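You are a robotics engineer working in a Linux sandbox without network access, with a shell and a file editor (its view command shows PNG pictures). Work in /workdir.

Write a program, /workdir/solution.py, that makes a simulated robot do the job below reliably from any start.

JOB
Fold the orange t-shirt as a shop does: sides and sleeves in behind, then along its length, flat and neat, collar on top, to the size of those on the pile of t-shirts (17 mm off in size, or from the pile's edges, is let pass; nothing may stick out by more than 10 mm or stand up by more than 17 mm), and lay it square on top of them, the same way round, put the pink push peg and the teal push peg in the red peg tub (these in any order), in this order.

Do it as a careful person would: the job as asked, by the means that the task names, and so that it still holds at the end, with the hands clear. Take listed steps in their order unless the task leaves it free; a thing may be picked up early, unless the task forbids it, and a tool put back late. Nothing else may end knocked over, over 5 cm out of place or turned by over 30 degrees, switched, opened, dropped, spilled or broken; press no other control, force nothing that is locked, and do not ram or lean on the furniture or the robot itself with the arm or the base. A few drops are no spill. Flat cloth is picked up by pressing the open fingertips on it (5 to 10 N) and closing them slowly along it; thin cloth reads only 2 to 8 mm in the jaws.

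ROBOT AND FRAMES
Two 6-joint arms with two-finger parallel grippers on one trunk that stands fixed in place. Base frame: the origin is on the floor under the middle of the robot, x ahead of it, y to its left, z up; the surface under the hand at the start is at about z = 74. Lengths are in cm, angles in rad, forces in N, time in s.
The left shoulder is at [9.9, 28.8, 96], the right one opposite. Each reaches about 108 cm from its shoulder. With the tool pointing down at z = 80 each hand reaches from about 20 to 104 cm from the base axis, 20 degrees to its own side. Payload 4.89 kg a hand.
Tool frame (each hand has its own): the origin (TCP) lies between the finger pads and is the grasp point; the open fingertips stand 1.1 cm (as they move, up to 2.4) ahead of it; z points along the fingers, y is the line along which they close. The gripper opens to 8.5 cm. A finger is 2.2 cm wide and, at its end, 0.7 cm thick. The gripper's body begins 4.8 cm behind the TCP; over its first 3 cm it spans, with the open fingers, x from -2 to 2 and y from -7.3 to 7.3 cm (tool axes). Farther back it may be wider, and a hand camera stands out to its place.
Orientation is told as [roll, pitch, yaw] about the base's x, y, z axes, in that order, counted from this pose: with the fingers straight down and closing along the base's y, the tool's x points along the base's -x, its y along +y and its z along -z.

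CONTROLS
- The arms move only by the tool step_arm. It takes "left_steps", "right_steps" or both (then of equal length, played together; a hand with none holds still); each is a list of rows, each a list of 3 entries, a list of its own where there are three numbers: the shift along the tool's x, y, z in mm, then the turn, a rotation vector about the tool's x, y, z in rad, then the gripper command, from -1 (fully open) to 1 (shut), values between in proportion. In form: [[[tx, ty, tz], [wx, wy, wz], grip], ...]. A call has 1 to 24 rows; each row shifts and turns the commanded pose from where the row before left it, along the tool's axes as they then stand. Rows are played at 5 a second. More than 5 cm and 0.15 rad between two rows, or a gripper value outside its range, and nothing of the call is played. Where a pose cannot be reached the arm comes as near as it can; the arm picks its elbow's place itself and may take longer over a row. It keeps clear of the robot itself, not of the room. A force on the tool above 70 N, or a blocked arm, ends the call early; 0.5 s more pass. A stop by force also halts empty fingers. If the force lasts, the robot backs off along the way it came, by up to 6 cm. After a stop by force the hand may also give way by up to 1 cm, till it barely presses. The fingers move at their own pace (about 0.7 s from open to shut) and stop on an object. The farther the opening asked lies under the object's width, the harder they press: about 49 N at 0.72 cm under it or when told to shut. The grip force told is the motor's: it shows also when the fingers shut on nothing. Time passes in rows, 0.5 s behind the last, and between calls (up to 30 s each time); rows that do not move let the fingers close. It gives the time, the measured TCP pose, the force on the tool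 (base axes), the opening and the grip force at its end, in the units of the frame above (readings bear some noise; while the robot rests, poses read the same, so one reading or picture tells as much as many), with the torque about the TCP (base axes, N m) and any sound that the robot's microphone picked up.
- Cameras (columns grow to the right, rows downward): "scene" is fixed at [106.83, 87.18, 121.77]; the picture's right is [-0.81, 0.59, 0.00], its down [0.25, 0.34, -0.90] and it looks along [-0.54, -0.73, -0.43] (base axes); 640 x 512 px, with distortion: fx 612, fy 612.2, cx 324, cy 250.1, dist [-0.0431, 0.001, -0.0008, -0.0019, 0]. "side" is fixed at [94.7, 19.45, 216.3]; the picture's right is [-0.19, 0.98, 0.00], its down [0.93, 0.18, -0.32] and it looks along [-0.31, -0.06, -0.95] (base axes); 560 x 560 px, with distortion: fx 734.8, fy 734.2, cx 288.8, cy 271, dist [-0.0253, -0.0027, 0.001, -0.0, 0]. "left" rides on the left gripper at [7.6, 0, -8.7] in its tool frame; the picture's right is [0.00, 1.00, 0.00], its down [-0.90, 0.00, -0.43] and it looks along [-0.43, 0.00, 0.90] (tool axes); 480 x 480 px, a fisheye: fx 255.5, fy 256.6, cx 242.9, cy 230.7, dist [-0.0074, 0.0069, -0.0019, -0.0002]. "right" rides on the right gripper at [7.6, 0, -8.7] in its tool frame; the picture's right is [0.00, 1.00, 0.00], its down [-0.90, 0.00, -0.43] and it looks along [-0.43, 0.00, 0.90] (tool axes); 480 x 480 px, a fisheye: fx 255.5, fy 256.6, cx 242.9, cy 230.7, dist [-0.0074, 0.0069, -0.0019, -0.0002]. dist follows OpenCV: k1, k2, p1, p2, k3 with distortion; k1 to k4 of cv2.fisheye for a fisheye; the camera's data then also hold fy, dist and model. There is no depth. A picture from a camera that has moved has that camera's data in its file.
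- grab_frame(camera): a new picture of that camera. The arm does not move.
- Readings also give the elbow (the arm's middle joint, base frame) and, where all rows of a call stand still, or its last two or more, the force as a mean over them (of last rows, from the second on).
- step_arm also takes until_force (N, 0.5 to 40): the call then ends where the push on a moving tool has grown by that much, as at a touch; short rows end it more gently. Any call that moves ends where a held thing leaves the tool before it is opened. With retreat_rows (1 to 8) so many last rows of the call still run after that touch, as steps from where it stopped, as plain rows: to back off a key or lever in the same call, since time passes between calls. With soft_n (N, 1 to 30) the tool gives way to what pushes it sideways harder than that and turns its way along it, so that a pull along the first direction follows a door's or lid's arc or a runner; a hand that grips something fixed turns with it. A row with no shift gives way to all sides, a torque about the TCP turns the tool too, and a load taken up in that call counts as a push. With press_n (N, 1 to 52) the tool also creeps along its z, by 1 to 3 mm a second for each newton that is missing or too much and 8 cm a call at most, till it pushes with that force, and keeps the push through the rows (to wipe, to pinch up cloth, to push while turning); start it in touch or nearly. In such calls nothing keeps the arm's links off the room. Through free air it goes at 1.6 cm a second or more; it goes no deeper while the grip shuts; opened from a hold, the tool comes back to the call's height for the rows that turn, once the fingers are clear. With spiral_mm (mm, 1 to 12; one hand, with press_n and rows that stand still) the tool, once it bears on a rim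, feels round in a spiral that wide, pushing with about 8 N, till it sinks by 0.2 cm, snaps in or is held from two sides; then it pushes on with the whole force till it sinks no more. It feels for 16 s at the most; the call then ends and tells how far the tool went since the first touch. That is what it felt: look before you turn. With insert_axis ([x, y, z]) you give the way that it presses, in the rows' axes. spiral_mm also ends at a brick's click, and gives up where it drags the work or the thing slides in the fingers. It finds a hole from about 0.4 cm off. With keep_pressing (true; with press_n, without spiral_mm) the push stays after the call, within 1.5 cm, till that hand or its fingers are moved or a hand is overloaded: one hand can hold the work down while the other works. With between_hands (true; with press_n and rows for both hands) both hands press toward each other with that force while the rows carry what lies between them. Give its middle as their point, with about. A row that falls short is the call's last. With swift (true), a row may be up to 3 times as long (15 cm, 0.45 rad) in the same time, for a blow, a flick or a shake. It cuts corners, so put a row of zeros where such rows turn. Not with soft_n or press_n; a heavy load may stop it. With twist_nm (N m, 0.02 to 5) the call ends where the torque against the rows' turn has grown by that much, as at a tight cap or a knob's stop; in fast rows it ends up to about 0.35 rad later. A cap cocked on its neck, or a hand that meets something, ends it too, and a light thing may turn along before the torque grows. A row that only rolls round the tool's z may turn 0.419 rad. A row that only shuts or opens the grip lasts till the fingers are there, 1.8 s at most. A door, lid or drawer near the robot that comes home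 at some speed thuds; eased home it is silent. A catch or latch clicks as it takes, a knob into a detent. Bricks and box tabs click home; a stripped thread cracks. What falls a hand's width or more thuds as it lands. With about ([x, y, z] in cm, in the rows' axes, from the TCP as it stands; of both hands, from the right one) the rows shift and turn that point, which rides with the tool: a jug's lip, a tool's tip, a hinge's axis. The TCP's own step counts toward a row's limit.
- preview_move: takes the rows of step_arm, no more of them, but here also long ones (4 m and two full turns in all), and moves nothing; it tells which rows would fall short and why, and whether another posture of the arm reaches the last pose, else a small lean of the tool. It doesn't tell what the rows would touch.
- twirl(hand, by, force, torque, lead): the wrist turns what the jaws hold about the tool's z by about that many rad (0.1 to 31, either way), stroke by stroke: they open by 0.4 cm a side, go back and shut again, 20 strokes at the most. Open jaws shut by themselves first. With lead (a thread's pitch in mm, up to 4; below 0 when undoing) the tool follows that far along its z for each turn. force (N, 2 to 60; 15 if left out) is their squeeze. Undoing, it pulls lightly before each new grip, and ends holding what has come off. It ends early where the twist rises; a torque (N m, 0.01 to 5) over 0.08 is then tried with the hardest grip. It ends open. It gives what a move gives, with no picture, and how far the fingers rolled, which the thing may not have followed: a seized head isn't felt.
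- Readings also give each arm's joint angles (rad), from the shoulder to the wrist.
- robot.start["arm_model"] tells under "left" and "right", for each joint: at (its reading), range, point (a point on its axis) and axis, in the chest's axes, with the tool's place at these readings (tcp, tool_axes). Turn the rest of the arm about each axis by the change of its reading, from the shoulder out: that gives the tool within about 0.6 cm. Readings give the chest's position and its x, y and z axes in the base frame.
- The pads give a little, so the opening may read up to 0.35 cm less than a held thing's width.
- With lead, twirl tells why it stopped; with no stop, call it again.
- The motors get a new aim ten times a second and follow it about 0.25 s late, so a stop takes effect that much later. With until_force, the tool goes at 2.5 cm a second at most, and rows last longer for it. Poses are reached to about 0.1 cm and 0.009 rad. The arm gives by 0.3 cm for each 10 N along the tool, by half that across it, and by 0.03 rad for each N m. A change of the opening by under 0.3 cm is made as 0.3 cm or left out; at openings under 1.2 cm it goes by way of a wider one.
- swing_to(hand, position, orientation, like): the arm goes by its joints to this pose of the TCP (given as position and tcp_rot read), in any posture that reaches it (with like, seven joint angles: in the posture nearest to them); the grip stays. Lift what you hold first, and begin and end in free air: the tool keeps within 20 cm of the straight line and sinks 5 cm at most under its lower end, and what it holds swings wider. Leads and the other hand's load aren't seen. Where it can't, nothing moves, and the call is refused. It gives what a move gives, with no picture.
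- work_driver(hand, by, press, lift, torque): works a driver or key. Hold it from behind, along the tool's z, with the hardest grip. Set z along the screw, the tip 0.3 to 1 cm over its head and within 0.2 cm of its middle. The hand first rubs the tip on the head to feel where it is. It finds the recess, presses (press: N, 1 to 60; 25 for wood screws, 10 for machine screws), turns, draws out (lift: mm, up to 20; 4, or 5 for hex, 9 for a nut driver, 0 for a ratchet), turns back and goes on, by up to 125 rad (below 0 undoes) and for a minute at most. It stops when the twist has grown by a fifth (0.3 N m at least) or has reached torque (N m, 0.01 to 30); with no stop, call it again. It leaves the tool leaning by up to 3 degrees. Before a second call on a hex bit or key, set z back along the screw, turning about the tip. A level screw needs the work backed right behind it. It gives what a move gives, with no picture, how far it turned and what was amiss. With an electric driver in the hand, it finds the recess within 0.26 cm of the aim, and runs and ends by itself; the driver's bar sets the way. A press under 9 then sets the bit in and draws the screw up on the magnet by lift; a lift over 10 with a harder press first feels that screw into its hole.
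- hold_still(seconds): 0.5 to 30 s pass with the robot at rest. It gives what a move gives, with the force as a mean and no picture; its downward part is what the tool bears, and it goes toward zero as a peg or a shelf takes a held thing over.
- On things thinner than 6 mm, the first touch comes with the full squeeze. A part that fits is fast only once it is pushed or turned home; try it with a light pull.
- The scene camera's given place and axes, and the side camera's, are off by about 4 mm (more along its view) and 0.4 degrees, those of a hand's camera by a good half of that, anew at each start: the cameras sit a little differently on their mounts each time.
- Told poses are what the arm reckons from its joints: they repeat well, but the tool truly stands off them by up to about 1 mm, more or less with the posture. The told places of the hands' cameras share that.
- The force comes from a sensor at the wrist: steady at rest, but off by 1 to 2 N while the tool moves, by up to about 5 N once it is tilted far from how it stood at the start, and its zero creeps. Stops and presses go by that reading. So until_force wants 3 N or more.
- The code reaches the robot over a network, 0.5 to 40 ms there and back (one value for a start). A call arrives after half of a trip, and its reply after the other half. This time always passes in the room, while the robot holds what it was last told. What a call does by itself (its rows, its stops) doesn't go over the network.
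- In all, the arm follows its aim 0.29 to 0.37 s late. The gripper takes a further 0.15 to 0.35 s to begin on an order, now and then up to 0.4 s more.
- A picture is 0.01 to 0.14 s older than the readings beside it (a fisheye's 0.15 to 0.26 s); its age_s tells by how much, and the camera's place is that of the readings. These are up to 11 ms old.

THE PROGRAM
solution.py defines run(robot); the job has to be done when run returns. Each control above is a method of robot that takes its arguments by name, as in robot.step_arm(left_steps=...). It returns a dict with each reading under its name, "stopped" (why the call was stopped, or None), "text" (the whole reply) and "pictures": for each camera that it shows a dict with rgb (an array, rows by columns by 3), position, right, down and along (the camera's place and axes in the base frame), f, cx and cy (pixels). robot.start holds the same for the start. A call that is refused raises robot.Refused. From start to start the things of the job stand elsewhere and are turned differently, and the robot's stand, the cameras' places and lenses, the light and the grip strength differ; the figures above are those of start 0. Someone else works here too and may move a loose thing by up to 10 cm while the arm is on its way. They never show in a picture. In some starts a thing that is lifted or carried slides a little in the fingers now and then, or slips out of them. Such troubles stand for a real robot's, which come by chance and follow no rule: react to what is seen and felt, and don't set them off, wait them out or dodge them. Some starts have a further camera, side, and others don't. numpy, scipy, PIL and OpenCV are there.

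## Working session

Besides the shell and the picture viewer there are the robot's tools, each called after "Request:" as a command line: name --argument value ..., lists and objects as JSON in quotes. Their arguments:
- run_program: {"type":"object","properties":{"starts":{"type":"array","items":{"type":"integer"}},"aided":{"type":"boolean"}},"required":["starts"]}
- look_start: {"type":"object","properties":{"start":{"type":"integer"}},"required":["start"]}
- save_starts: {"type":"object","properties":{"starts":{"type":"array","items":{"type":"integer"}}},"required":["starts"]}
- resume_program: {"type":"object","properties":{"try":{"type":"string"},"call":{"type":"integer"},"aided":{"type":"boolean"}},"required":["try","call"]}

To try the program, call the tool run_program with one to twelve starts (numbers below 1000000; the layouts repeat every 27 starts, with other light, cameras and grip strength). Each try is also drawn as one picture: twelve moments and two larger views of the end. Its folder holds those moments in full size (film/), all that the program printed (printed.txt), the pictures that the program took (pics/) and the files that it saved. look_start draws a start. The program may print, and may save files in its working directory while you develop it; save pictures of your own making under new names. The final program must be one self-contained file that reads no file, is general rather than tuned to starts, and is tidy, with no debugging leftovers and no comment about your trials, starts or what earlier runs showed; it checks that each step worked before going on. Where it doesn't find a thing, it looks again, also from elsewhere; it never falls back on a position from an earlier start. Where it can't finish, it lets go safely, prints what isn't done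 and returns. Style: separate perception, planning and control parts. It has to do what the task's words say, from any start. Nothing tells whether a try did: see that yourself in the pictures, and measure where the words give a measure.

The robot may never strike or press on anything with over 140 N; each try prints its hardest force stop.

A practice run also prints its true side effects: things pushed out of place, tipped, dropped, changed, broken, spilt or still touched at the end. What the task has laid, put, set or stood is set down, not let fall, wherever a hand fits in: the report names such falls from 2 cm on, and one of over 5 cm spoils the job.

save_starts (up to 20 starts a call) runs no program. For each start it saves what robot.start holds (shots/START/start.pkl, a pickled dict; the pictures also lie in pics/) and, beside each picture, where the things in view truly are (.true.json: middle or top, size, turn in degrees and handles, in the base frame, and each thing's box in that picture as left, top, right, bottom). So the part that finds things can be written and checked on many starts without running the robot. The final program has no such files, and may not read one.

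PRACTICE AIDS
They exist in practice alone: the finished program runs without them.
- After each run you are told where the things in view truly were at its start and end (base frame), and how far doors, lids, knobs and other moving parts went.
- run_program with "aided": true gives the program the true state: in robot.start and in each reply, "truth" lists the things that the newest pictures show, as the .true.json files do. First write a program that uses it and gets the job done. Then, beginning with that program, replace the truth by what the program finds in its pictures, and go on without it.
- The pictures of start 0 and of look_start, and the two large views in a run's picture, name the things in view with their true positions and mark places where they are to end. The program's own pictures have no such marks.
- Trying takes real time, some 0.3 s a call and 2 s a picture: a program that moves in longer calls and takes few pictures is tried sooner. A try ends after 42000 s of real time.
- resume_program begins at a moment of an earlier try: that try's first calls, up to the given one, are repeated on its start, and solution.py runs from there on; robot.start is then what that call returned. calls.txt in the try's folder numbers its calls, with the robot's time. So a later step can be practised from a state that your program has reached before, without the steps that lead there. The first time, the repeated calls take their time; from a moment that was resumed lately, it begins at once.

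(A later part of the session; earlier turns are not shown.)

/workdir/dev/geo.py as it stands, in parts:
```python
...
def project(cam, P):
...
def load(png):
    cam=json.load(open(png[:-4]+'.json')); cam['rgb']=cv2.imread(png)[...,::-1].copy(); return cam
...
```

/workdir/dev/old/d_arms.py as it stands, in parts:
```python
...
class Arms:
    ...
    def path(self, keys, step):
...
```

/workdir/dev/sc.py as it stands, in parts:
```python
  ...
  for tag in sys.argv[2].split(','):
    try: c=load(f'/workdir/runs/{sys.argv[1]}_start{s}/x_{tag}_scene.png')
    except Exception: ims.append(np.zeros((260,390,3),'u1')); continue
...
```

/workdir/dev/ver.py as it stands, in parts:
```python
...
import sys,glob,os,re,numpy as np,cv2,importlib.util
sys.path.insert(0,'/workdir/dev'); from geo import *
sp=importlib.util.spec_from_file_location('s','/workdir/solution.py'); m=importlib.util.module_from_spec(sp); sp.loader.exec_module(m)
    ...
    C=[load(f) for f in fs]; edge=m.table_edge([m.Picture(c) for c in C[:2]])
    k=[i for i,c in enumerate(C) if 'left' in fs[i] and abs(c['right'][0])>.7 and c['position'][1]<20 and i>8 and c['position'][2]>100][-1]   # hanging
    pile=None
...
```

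View /workdir/view/a.jpg

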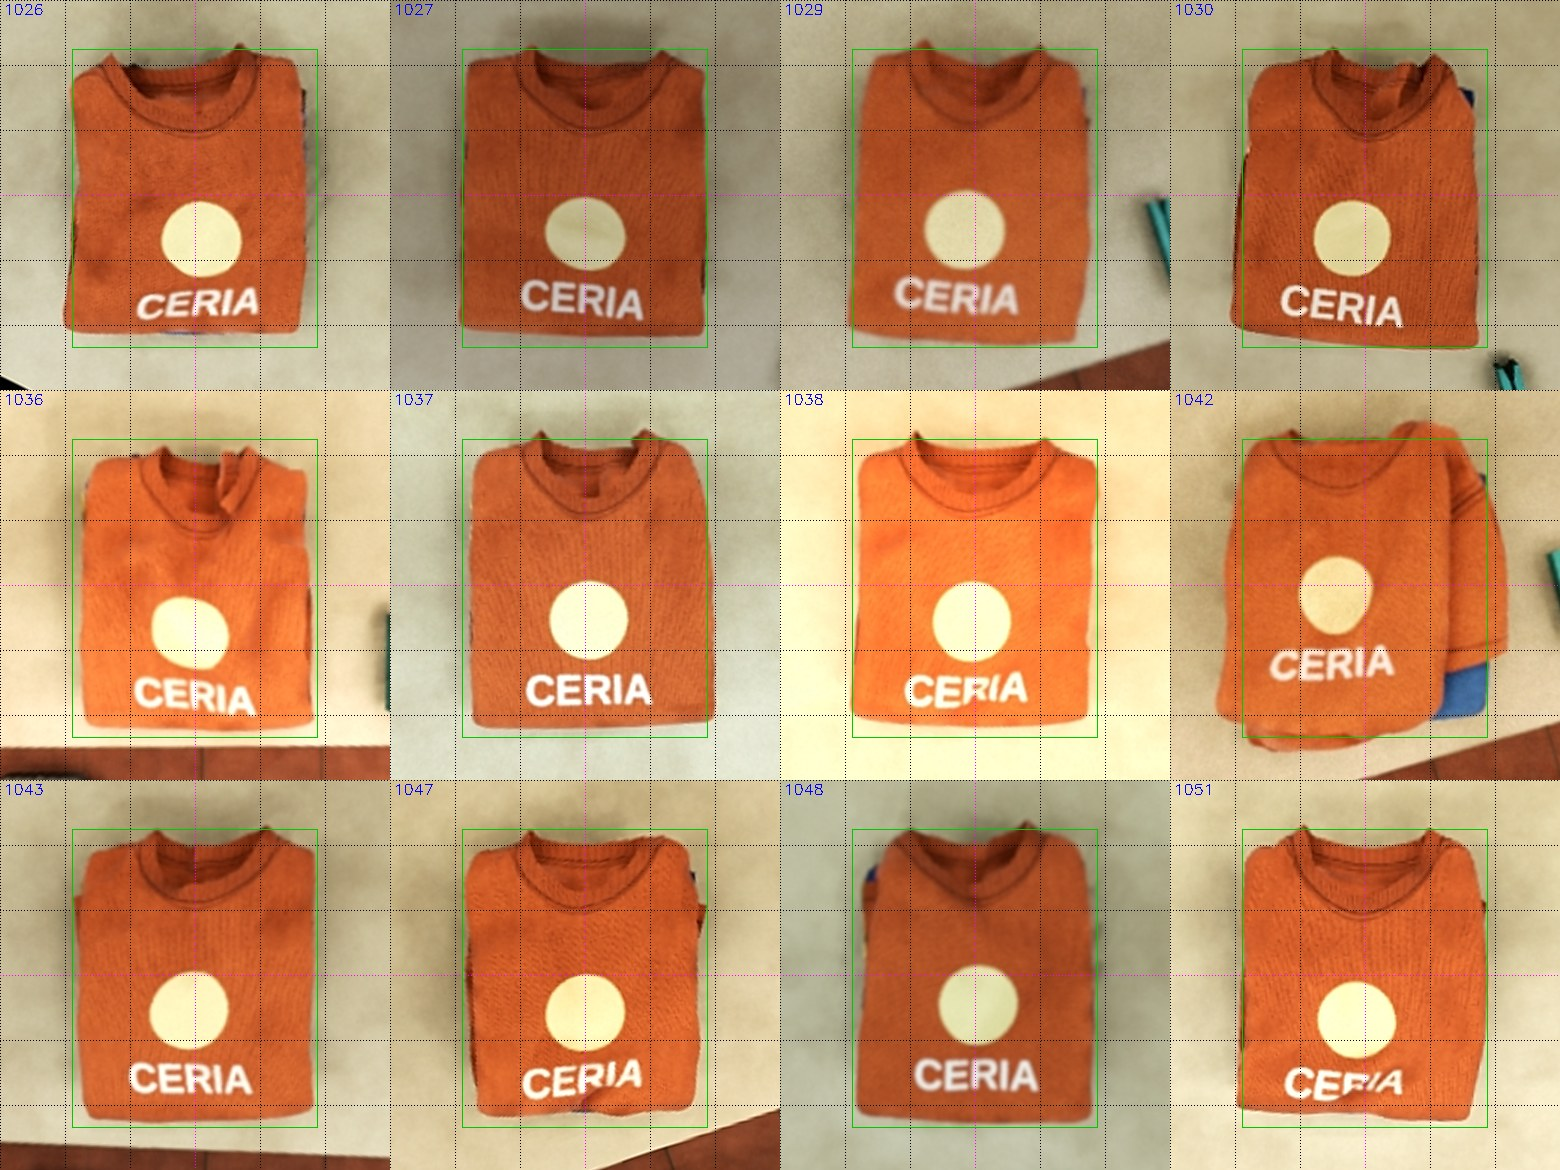

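View /workdir/view/b.jpg

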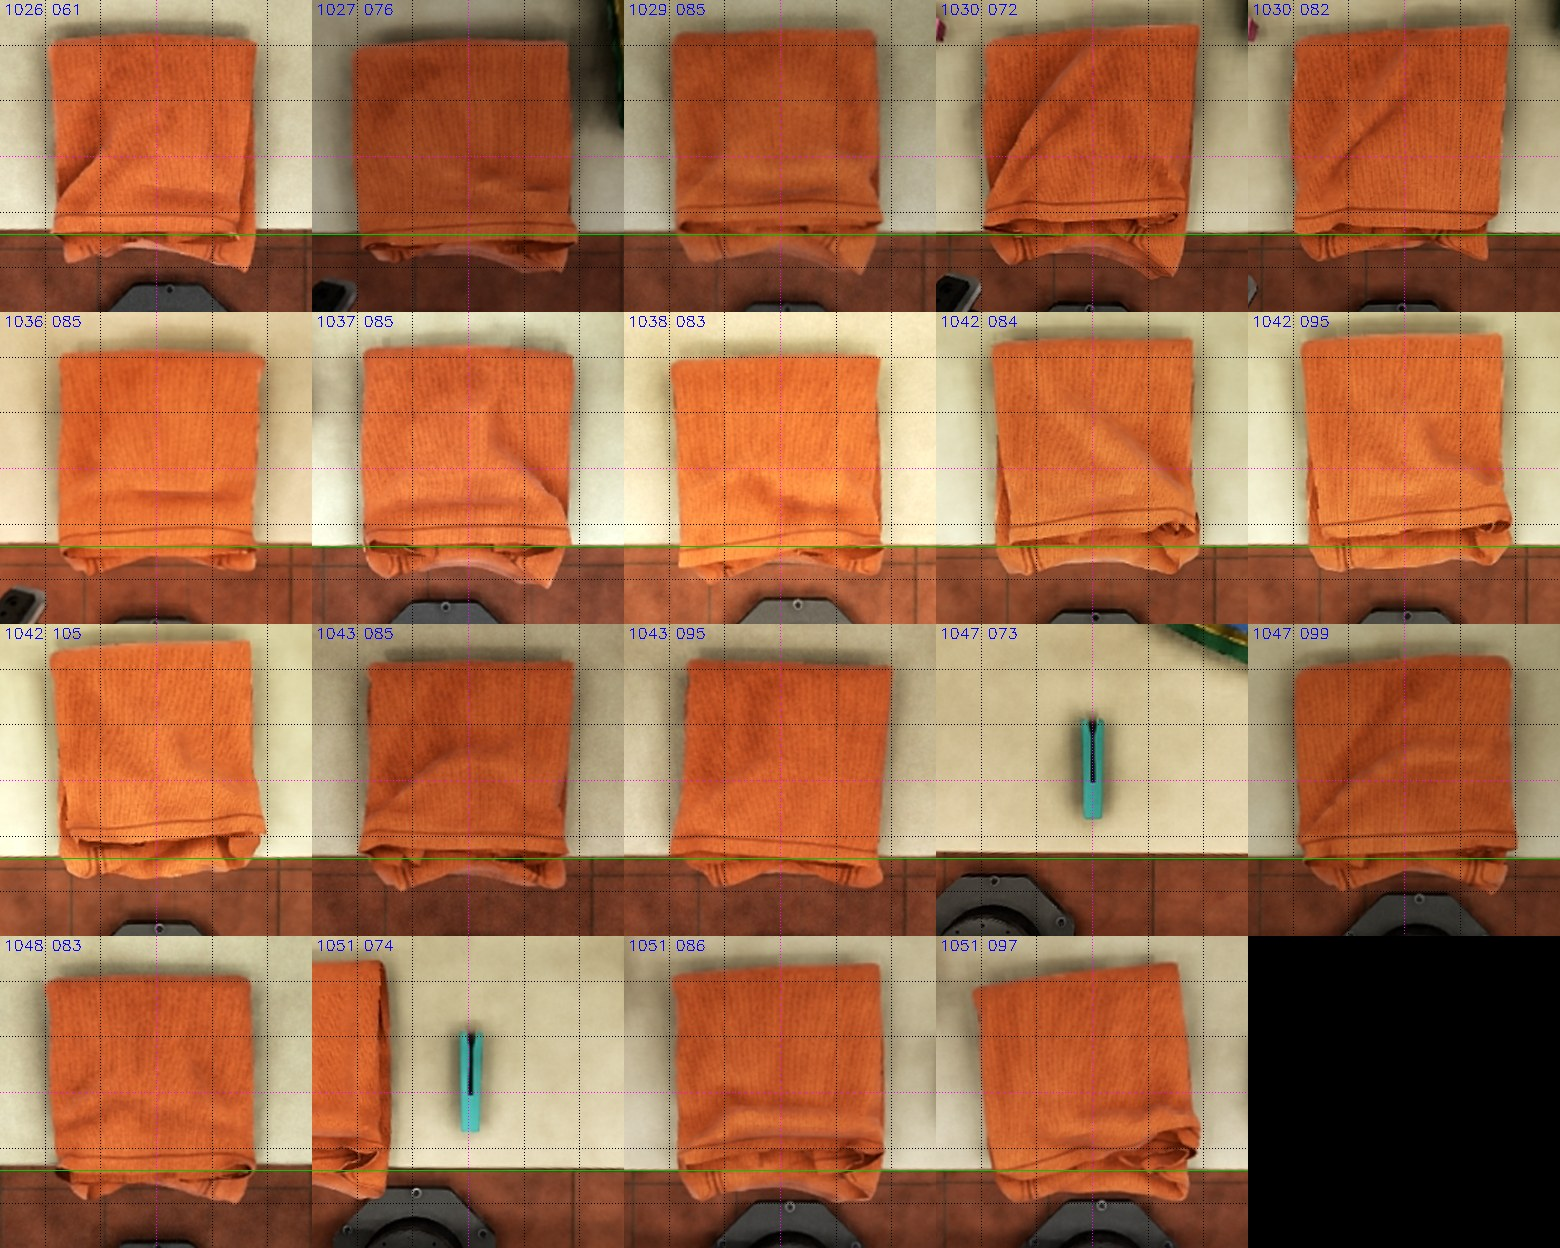

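```bash
cd /workdir && cat > dev/end.py <<'E'
# end.py run start:x,y ... : crop of the last film frame round the pile, with marks 3.7 cm over the pile's top
import sys,glob; sys.path.insert(0,'/workdir/dev'); from geo import *
ims=[]
for a in sys.argv[2:]:
    s,p=a.split(':'); x,y,yaw=map(float,p.split(',')); d=f'/workdir/runs/{sys.argv[1]}_start{s}'; c=load(d+'/pics/000_scene.png'); im=cv2.imread(sorted(glob.glob(d+'/film/*'))[-1]); q=im.shape[1]/c['rgb'].shape[1]
    px,py,_=project(c,[x,y,81]); dist=np.linalg.norm(np.array([x,y,81])-c['position']); k=390/(36*c['f']/dist)
    im=cv2.warpAffine(im,np.array([[k/q,0,195-k*px],[0,k/q,130-k*py]]),(390,260),flags=cv2.INTER_CUBIC); a=np.radians(yaw+90); U=np.array([np.cos(a),np.sin(a)]); V=np.array([-U[1],U[0]])
    for z,col in ((80.2,(255,255,0)),(83.9,(0,255,0))):
        u,v,_=project(c,[[*((x,y)+i*11.45*U+j*9.45*V),z] for i,j in ((1,1),(1,-1),(-1,-1),(-1,1))]); cv2.polylines(im,[np.int32(np.c_[195+k*(u-px),130+k*(v-py)])],True,col,1)
    cv2.putText(im,s,(3,14),0,.5,(0,0,255),1); ims.append(im)
while len(ims)%4: ims.append(ims[0]*0)
cv2.imwrite('/workdir/view/a.jpg',np.vstack([np.hstack(ims[i:i+4]) for i in range(0,len(ims),4)]),[1,90])
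E
python3 dev/end.py 024 1026:73.6,-40.4,-59 1027:81.8,-41.1,-95 1029:76.7,-32.6,-109 1030:82.1,-44.6,-104 1036:73.2,-40.2,-95 1037:70.3,-52.1,-94 1038:82.5,-27.8,-80 1042:76.9,-36,-111 1043:73.6,-35.5,-92 1047:69.8,-43.4,-109 1048:81,-39.2,-72 1051:68.1,-42.3,-89; grep -n "ALL_LAYERS\|measure_laid\|lengths" fin/*.py | cut -c1-150
```

```text
fin/b_see.py:208:def measure_laid(points, top):
fin/b_see.py:213:    lengths = [np.percentile(np.append(u[(1.5 < side * v) & (side * v < 7.5) & (u > 12)], 0), 85) for side in (1, -1)]
fin/b_see.py:214:    return crease.moved(max(lengths) / 2), lengths
fin/f_arms.py:6:ALL_LAYERS = (0.6, 0.5, 0.41, CLOTH)     # the least accepted with the folded shirt between them, try by try
fin/g_job.py:178:        for attempt, least in enumerate(ALL_LAYERS):
fin/g_job.py:221:                return measure_laid(cloth_outline(pictures, self.edge, 7.3, True), top)
fin/g_job.py:231:            laid, lengths = self.inspect(top)
fin/g_job.py:232:            if min(lengths) > 2 * HALF_PACKET - 2.1:
fin/g_job.py:235:        laid, lengths = self.inspect(top)
fin/g_job.py:243:            laid, lengths = self.inspect(top)
fin/g_job.py:244:        if max(mismatch(laid, top), abs(max(lengths) - KINDS["pile"].length)) > TOLERANCE:
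fin/g_job.py:245:            print(f"Not done well: the shirt is {max(lengths):.1f} cm long and lies {mismatch(laid, top):.1f} cm off the pile.")
```

View /workdir/view/a.jpg

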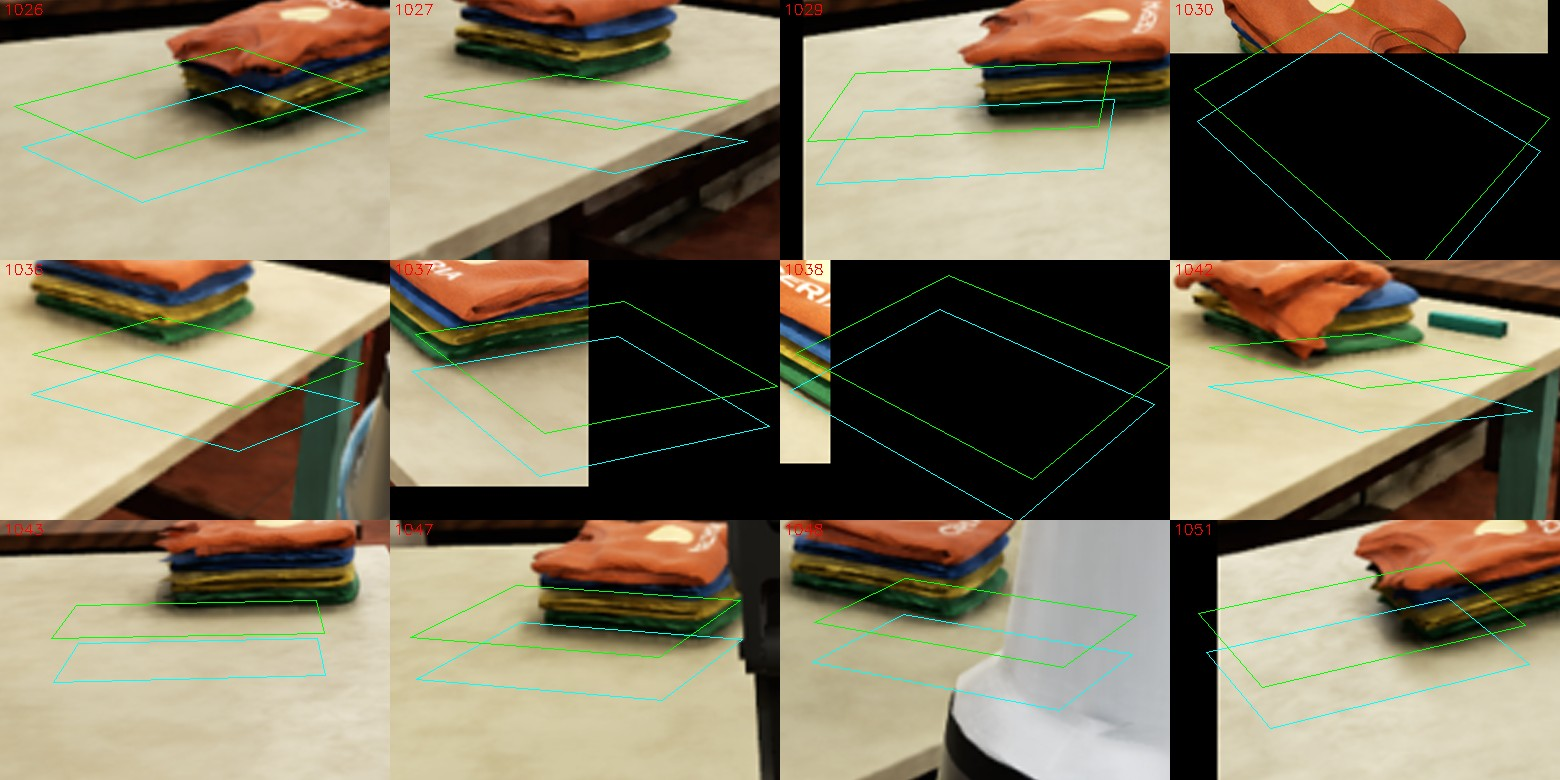

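```bash
cd /workdir; ls; ls fin dev runs; wc -l fin/*; cat dev/final.sh
```

```text
__pycache__
dev
fin
pics
runs
shots
solution.py
src
start0
view
dev:
build.sh
cols.py
e1.py
e2.py
e3.py
e4.py
e5.py
e6.py
e7.py
e8.py
e_map.py
end.py
fake.py
fake2.py
fake3.py
fd0.py
final.sh
fing.py
fold0.py
gap1.py
gap2.py
geo.py
kin.py
last.py
lay0.py
layouts.py
lg.py
lib0.py
map.py
mkvar.py
mo.py
mont.py
off.py
old
plan1.py
pm.py
rd.py
reach1.py
sc.py
see1.py
stt.py
sub.py
tops.py
tops2.py
tv.py
v10.txt
v11.txt
v20.txt
v22.txt
v9.txt
ver.py
x_dry.py

fin:
a_base.py
b_see.py
c_arm.py
d_fold.py
e_plan.py
f_arms.py
g_job.py

runs:
003_start0
004_start0
004_start15
005_start25
006_start25
007_start0
007_start13
007_start18
007_start21
007_start5
007_start7
008_start0
008_start13
008_start18
008_start20
008_start21
008_start25
008_start5
008_start7
009_start14
009_start24
012_start113
012_start140
012_start167
012_start194
012_start221
012_start248
012_start275
012_start302
012_start32
012_start5
012_start59
012_start86
013_start0
013_start12
013_start13
013_start16
013_start20
013_start23
013_start32
013_start5
013_start59
013_start7
013_start86
013_start9
014_start5
015_start13
015_start15
015_start21
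015_start25
015_start5
015_start7
016_start0
016_start1
016_start13
016_start17
016_start2
016_start20
016_start24
016_start32
016_start5
016_start59
016_start7
016_start9
017_start0
017_start1
017_start13
017_start17
017_start2
017_start20
017_start24
017_start32
017_start5
017_start59
017_start7
017_start9
018_start5
019_start27
019_start28
019_start29
019_start30
019_start33
019_start34
019_start36
019_start38
019_start39
019_start44
019_start48
019_start49
021_start31
021_start35
021_start37
021_start41
021_start42
021_start43
021_start45
021_start46
021_start50
021_start52
021_start53
021_start63
023_start113
023_start40
023_start47
023_start51
023_start56
023_start60
023_start61
023_start62
023_start68
023_start69
023_start73
023_start77
024_start1026
024_start1027
024_start1029
024_start1030
024_start1036
024_start1037
024_start1038
024_start1042
024_start1043
024_start1047
024_start1048
024_start1051
  137 fin/a_base.py
  214 fin/b_see.py
  183 fin/c_arm.py
  221 fin/d_fold.py
  163 fin/e_plan.py
  138 fin/f_arms.py
  400 fin/g_job.py
 1456 total
#!/bin/bash
cd /workdir; cat fin/[a-g]_*.py > solution.py; python3 -m py_compile solution.py && wc -l solution.py
```

```bash
cd /workdir; cat fin/a_base.py fin/b_see.py
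```

```text
"""Folds a t-shirt, lays it on the pile and puts two pegs in their tub.

The shirt is lifted by one fold line and laid on its face with the collar just over the table's edge,
the other side is turned in and the hem is laid on the collar. Both hands then take all layers at
the table's edge and lay the packet front up on the pile, which is slid into their reach and back
if need be. Lengths are in cm, angles in rad.
"""
from collections import namedtuple
from contextlib import suppress
from functools import partial
from itertools import product

import cv2
import numpy as np
from scipy.optimize import least_squares
from scipy.spatial import cKDTree
from scipy.spatial.transform import Rotation
from scipy.stats import theilslopes

HANDS = ("left", "right")
SIDE = {"left": 1, "right": -1}
OTHER = {"left": "right", "right": "left"}
UP = np.array([0.0, 0.0, 1.0])
UPRIGHT = np.zeros(3)
HOVER = 11 * UP      # from a grip to where the hands wait above it
TABLE = 74.0
TIP = 2.4            # shut fingertips ahead of the TCP
WIDE = 8.5           # full opening

# The shirt's outline: u from the hem to the collar, v from its middle line.
HALF_SHIRT = np.array([(0, 16.65), (26, 16.6), (24.8, 20.4), (34.7, 25.3), (42.6, 9.5), (45, 5.5), (43.3, 0)])
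SHIRT = np.vstack([HALF_SHIRT, HALF_SHIRT[-2::-1] * (1, -1)])
FOLD = 9.2           # side folds, from the middle line
HALF_PACKET = 11.2   # from the middle of the folded shirt to its fold

# low and high are the heights between which a thing's colour shows, top is its whole height.
Kind = namedtuple("Kind", "colours length width low high top")
KINDS = {"pile": Kind(["blue"], 22.9, 18.9, 5.0, 5.6, 6.2), "tub": Kind(["red"], 14.0, 13.0, 0.5, 4.9, 5.0),
         "pink peg": Kind(["pink"], 9.0, 2.0, 0.1, 1.6, 1.7), "teal peg": Kind(["teal"], 9.0, 2.0, 0.1, 1.6, 1.7)}
TOPPED_PILE = Kind(["blue", "orange"], 22.9, 18.9, 5.3, 7.4, 9.0)
PEGS = ("pink peg", "teal peg")


class Trouble(Exception):
    """A step cannot be done, or did not work."""


class Lost(Trouble):
    """A hand no longer holds its load."""


# ================================================================ geometry

def heading(yaw):
    return np.array([np.cos(yaw), np.sin(yaw), 0.0])


def bearing(vector):
    return float(np.arctan2(vector[1], vector[0]))


def wrap(angle, period=2 * np.pi):
    return (angle + period / 2) % period - period / 2


def turned(axis, angle):
    return Rotation.from_rotvec(angle * axis).as_matrix()


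class Frame:
    """A level frame: u runs along its yaw, v to the left of that."""

    def __init__(self, origin, yaw, z=TABLE):
        self.o = np.array([origin[0], origin[1], z], float)
        self.yaw = float(yaw)
        self.u = heading(yaw)
        self.v = heading(yaw + np.pi / 2)

    def at(self, u, v=0.0, z=0.0):
        return self.o + u * self.u + v * self.v + z * UP

    def moved(self, u, v=0.0, turn=0.0):
        return Frame(self.at(u, v), self.yaw + turn, self.o[2])

    def world(self, points):
        points = np.asarray(points, float)
        return self.o[:2] + points[..., :1] * self.u[:2] + points[..., 1:2] * self.v[:2]

    def local(self, points):
        return (np.asarray(points, float)[..., :2] - self.o[:2]) @ np.array([self.u[:2], self.v[:2]]).T


class Box(namedtuple("Box", "frame length width top")):
    """An upright box on the table, with its frame in the middle."""

    def outline(self):
        return self.frame.world(np.array([(1, 1), (-1, 1), (-1, -1), (1, -1)]) * (self.length / 2, self.width / 2))

    def distance(self, points):
        beside = np.maximum(abs(self.frame.local(points)) - (self.length / 2, self.width / 2), 0)
        above = np.maximum(points[..., 2] - TABLE - self.top, 0) if points.shape[-1] > 2 else 0
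        return np.hypot(np.linalg.norm(beside, axis=-1), above)


def along_outline(outline, spacing=1.0):
    return np.vstack([np.linspace(a, b, int(np.linalg.norm(b - a) / spacing) + 1, endpoint=False)
                      for a, b in zip(outline, np.roll(outline, -1, 0))])


def hull(points):
    return cv2.convexHull(np.asarray(points, np.float32))[:, 0]


def room(outline, boxes):
    """Least distance between a polygon and some boxes; zero where they overlap."""
    border, polygon = along_outline(outline), np.asarray(outline, np.float32)
    return min((0.0 if cv2.pointPolygonTest(polygon, box.frame.o[:2].tolist(), False) > 0 else box.distance(border).min()
                for box in boxes), default=np.inf)


def mismatch(frame, other):
    """How far a frame is from another; a turn counts with the way of a point 12 cm from its middle."""
    return np.linalg.norm(frame.o - other.o) + 12 * abs(wrap(frame.yaw - other.yaw, np.pi))


def displacement(box, other):
    return mismatch(box.frame, other.frame)


def pile_top(pile):
    """The frame in which the folded shirt is to lie."""
    return Frame(pile.frame.at(0.25), pile.frame.yaw, TABLE + pile.top)


def half_folded(side):
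    """Outline of the shirt with only this side still open."""
    return np.vstack([HALF_SHIRT, [(45, -5.5), (42.6, -FOLD), (0, -FOLD)]]) * (1, side)


# ================================================================ perception

# Hue from and to (degrees), least saturation and least brightness, with the table's colour taken as white.
COLOURS = {"orange": (9, 34, 0.36, 0.4), "red": (-13, 9, 0.45, 0.2), "pink": (-75, -14, 0.14, 0.4),
           "teal": (160, 205, 0.35, 0.25), "blue": (207, 250, 0.4, 0.25)}


def pixel_rays(camera):
    """The direction in which each pixel of a fisheye looks, in the base frame."""
    rows, columns = np.indices(camera["rgb"].shape[:2])
    x, y = (columns - camera["cx"]) / camera["f"], (rows - camera["cy"]) / camera["fy"]
    radius = angle = np.maximum(np.hypot(x, y), 1e-9)
    for _ in range(3):
        angle = radius / np.polyval([*camera["dist"][::-1], 1], angle ** 2)
    local = np.dstack([x * np.sin(angle) / radius, y * np.sin(angle) / radius, np.cos(angle)])
    return local @ np.array([camera["right"], camera["down"], camera["along"]])


def grown(mask, pixels):
    return cv2.dilate(mask.astype(np.uint8), np.ones((2 * pixels + 1, 2 * pixels + 1), np.uint8)) > 0


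class Picture:
    """A picture of a hand's camera, sorted by colour."""

    def __init__(self, camera):
        self.place = np.array(camera["position"], float)
        rays = pixel_rays(camera)
        self.slopes = rays[..., :2] / np.maximum(-rays[..., 2:], 1e-3)
        self.x, self.y = np.moveaxis(self.ground(Ellipsis, 0), -1, 0)
        self.near = (30 < self.x) & (self.x < 115) & (abs(self.y) < 74)
        rgb = cv2.GaussianBlur(np.asarray(camera["rgb"], np.float32), (0, 0), 0.6)
        pale = self.near & (rgb.min(2) > 0.55 * rgb.max(2)) & (rgb.min(2) > 70)
        white = np.median(rgb[pale], 0) if pale.any() else np.float32([255, 255, 255])
        hue, self.saturation, self.value = cv2.split(cv2.cvtColor(rgb / white, cv2.COLOR_RGB2HSV))
        self.hue = (hue + 90) % 360 - 90
        self.table = (self.saturation < 0.3) & (self.value > 0.45)
        self.dark = self.value < 0.3
        patches = cv2.connectedComponents((self.dark & (self.saturation < 0.6) | (self.value < 0.1)).astype(np.uint8))[1]
        self.gripper = grown(np.isin(patches, patches[-30, 200:280]) & (patches > 0), 6)

    def ground(self, pixels, height):
        """Where the rays of these pixels meet the level that lies this high over the table."""
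        return self.place[:2] + self.slopes[pixels] * (self.place[2] - TABLE - height)

    def on_table(self, edge):
        return edge.local(self.ground(Ellipsis, 0))[..., 0] > 0.4

    def mask(self, colours, edge):
        """The pixels of some colours. Orange counts only over the table, since a wooden floor looks the same."""
        mask = np.zeros_like(self.near)
        for colour in colours:
            first, last, saturation, value = COLOURS[colour]
            within = self.near & self.on_table(edge) if colour == "orange" else self.near
            mask |= within & (first < self.hue) & (self.hue <= last) & (self.saturation > saturation) & (self.value > value)
        return mask

    def blobs(self, mask, least=40):
        """The border pixels (rows, columns) of each patch of a mask, the largest first."""
        borders = cv2.findContours(mask.astype(np.uint8), cv2.RETR_EXTERNAL, cv2.CHAIN_APPROX_NONE)[0]
        borders = sorted((border for border in borders if cv2.contourArea(border) > least), key=cv2.contourArea, reverse=True)
        return [(border[:, 0, 1], border[:, 0, 0]) for border in borders]


def table_edge(pictures):
    """Points of the table's near edge, as a frame on it that points across the table."""
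    points = []
    for picture in pictures:
        beyond = grown(~picture.table & ~grown(picture.table | picture.dark, 1), 3)
        for pixels in picture.blobs(picture.table & picture.near, 5000):
            points.append(picture.ground(pixels, 0)[beyond[pixels]])
    x, y = np.vstack([*points, np.empty((0, 2))]).T
    cells = np.round(y / 2)
    nearest = np.array([(2 * cell, x[cells == cell].min()) for cell in np.unique(cells)]).reshape(-1, 2)
    support = [abs(nearest[:, 1] - value) < 1.2 for value in nearest[:, 1]]
    along = nearest[max(support, key=np.sum, default=[])]
    if len(along) < 18:
        raise Trouble("the table's edge is not seen")
    slope = theilslopes(along[:, 1], along[:, 0])[0]
    return Frame((np.median(along[:, 1] - slope * along[:, 0]), 0), -np.arctan(slope))


def find_box(pictures, edge, name, kind):
    """The patch of a kind's colour whose footprint has the kind's size, as a box."""
    found = []
    for picture in pictures:
        mask = picture.mask(kind.colours, edge)
        for pixels in picture.blobs(cv2.morphologyEx(mask.astype(np.uint8), cv2.MORPH_CLOSE, np.ones((5, 5), np.uint8))):
            area, footprint = cv2.intersectConvexConvex(*(hull(picture.ground(pixels, z)) for z in (kind.low, kind.high)))
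            if area < 0.5 * kind.length * kind.width:
                continue
            centre, (length, width), degrees = cv2.minAreaRect(footprint)
            if width > length:
                length, width, degrees = width, length, degrees + 90
            error = max(abs(length - kind.length), abs(width - kind.width))
            box = Box(Frame(centre, wrap(np.radians(degrees), np.pi)), kind.length, kind.width, kind.top)
            if error < 1.2 + 0.08 * kind.length and edge.local(centre)[0] > 0.5:
                filled = mask[box.distance(picture.ground(Ellipsis, kind.high)) < 0.01].mean()
                if filled > 0.35:
                    found.append((error - filled, box))
    if not found:
        raise Trouble(f"the {name} is not seen")
    return min(found, key=lambda pair: pair[0])[1]


def shows(picture, edge, kind, box):
    """Whether a kind's colour is seen within a box, and hardly at all around it."""
    mask = cv2.morphologyEx(picture.mask(kind.colours, edge).astype(np.uint8), cv2.MORPH_OPEN, np.ones((3, 3), np.uint8)) > 0
    mask &= edge.local(picture.ground(Ellipsis, kind.low))[..., 0] > 0
    off = np.min([box.distance(picture.ground(mask, z)) for z in (kind.low, kind.high)], axis=0)
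    return np.sum(off < 0.9) > max(60, 0.9 * np.sum(off < 4))


def cloth_outline(pictures, edge, height, everywhere=False):
    """Points where the shirt borders on the bare table, or with everywhere on anything but the gripper."""
    points = [np.empty((0, 2))]
    for picture in pictures:
        beside = (~picture.gripper if everywhere else grown(picture.table, 2)) & ~grown(~picture.on_table(edge), 2)
        for pixels in picture.blobs(picture.mask(["orange"], edge), 600):
            points.append(picture.ground(pixels, height)[beside[pixels]])
    return np.vstack(points)


def align(points, outline, guess):
    """The frame near a guess in which the outline fits the points, and the share of it that is then met."""
    if len(points) < 100:
        return guess, 0.0
    model = along_outline(outline, 0.05)
    tree, sample = cKDTree(model), points[::max(1, len(points) // 500)]
    middle = model.mean(0)

    def frame(change):
        return guess.moved(*(middle + change[:2]), change[2] / 20).moved(*-middle)

    change = np.zeros(3)
    for scale in (3.0, 0.4):
        change = least_squares(lambda c: tree.query(frame(c).local(sample))[0], change,
                               loss="cauchy", f_scale=scale, xtol=1e-3, ftol=1e-4).x
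    met = cKDTree(frame(change).local(points)).query(model[::10])[0] < 0.8
    return frame(change), float(met.mean())


def follows(points, outline):
    """Whether most of the points lie on an outline."""
    return np.sum(cKDTree(along_outline(outline, 0.2)).query(points)[0] > 1.5) <= 0.3 * len(points)


def find_shirt(points):
    """The frame of the shirt as it lies spread out."""
    if len(points) >= 100:
        centre = (points.min(0) + points.max(0)) / 2
        fits = [align(points, SHIRT, Frame(centre, yaw).moved(-22.5)) for yaw in (-0.5, 0, 0.5)]
        frame, met = max(fits, key=lambda fit: fit[1])
        if met > 0.6:
            return frame
    raise Trouble("the shirt is not seen lying flat with its collar away")


def straight_edge(points, frame, span, offset, play=3.0):
    """The edge that runs along a frame's u within the span, near v = offset, as a line v(u)."""
    u, v = frame.local(points).T
    near = (span[0] < u) & (u < span[1]) & (abs(v - offset) < play)
    cells = np.floor(2 * u[near])
    seen = np.unique(cells)
    if len(seen) < span[1] - span[0]:
        raise Trouble("an edge of the shirt is not where it should be")
    places, middles = (seen + 0.5) / 2, np.array([np.median(v[near][cells == cell]) for cell in seen])
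    slope = theilslopes(middles, places)[0]
    return np.poly1d([slope, np.median(middles - slope * places)])


def on_line(frame, line):
    return frame.moved(0, line(0), np.arctan(line[1]))


def end_edge(points, frame):
    """The edge across the frame's origin, as a line u(v)."""
    return -straight_edge(points, frame.moved(0, 0, np.pi / 2), (-7, 7), 0, 4.5)


# The open side's distance from the middle line at the hem, and a frame on the cuff whose v points out of the cloth.
HalfFolded = namedtuple("HalfFolded", "frame side hem cuff")
# A frame in the middle of one end, that end as a line u(v), and the width as a line w(u).
Strip = namedtuple("Strip", "frame end width")


def measure_half_folded(points, guess, side):
    frame, met = align(points, half_folded(side), guess)
    if met < 0.4:
        raise Trouble("the shirt did not come down flat")
    frame = on_line(frame, straight_edge(points, frame, (2, 36), -side * FOLD)).moved(0, side * FOLD)
    frame = frame.moved(end_edge(points, frame)(0))
    hem = side * straight_edge(points, frame, (0.8, 6), side * 15, 3.5)(2.2)
    inner, outer = HALF_SHIRT[2:4] * (1, side)
    cuff = frame.moved(*(inner + outer) / 2, bearing(side * (outer - inner)))
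    return HalfFolded(frame, side, hem, on_line(cuff, straight_edge(points, cuff, (-3.5, 3.5), 0)))


def measure_strip(points, guess, length):
    left, right = (straight_edge(points, guess, (3, length), side * FOLD, 6) for side in (1, -1))
    frame = on_line(guess, (left + right) / 2)
    end = end_edge(points, frame)
    return Strip(frame.moved(end(0)), end - end(0), left - right)


def measure_laid(points, top):
    """The folded shirt near the frame of the pile's top: a frame in its middle, and its length at either shoulder."""
    points = points[np.all(abs(top.local(points)) < (16, 14), axis=1)]
    crease = measure_strip(points, top.moved(-HALF_PACKET), 18).frame
    u, v = crease.local(points).T
    lengths = [np.percentile(np.append(u[(1.5 < side * v) & (side * v < 7.5) & (u > 12)], 0), 85) for side in (1, -1)]
    return crease.moved(max(lengths) / 2), lengths
```

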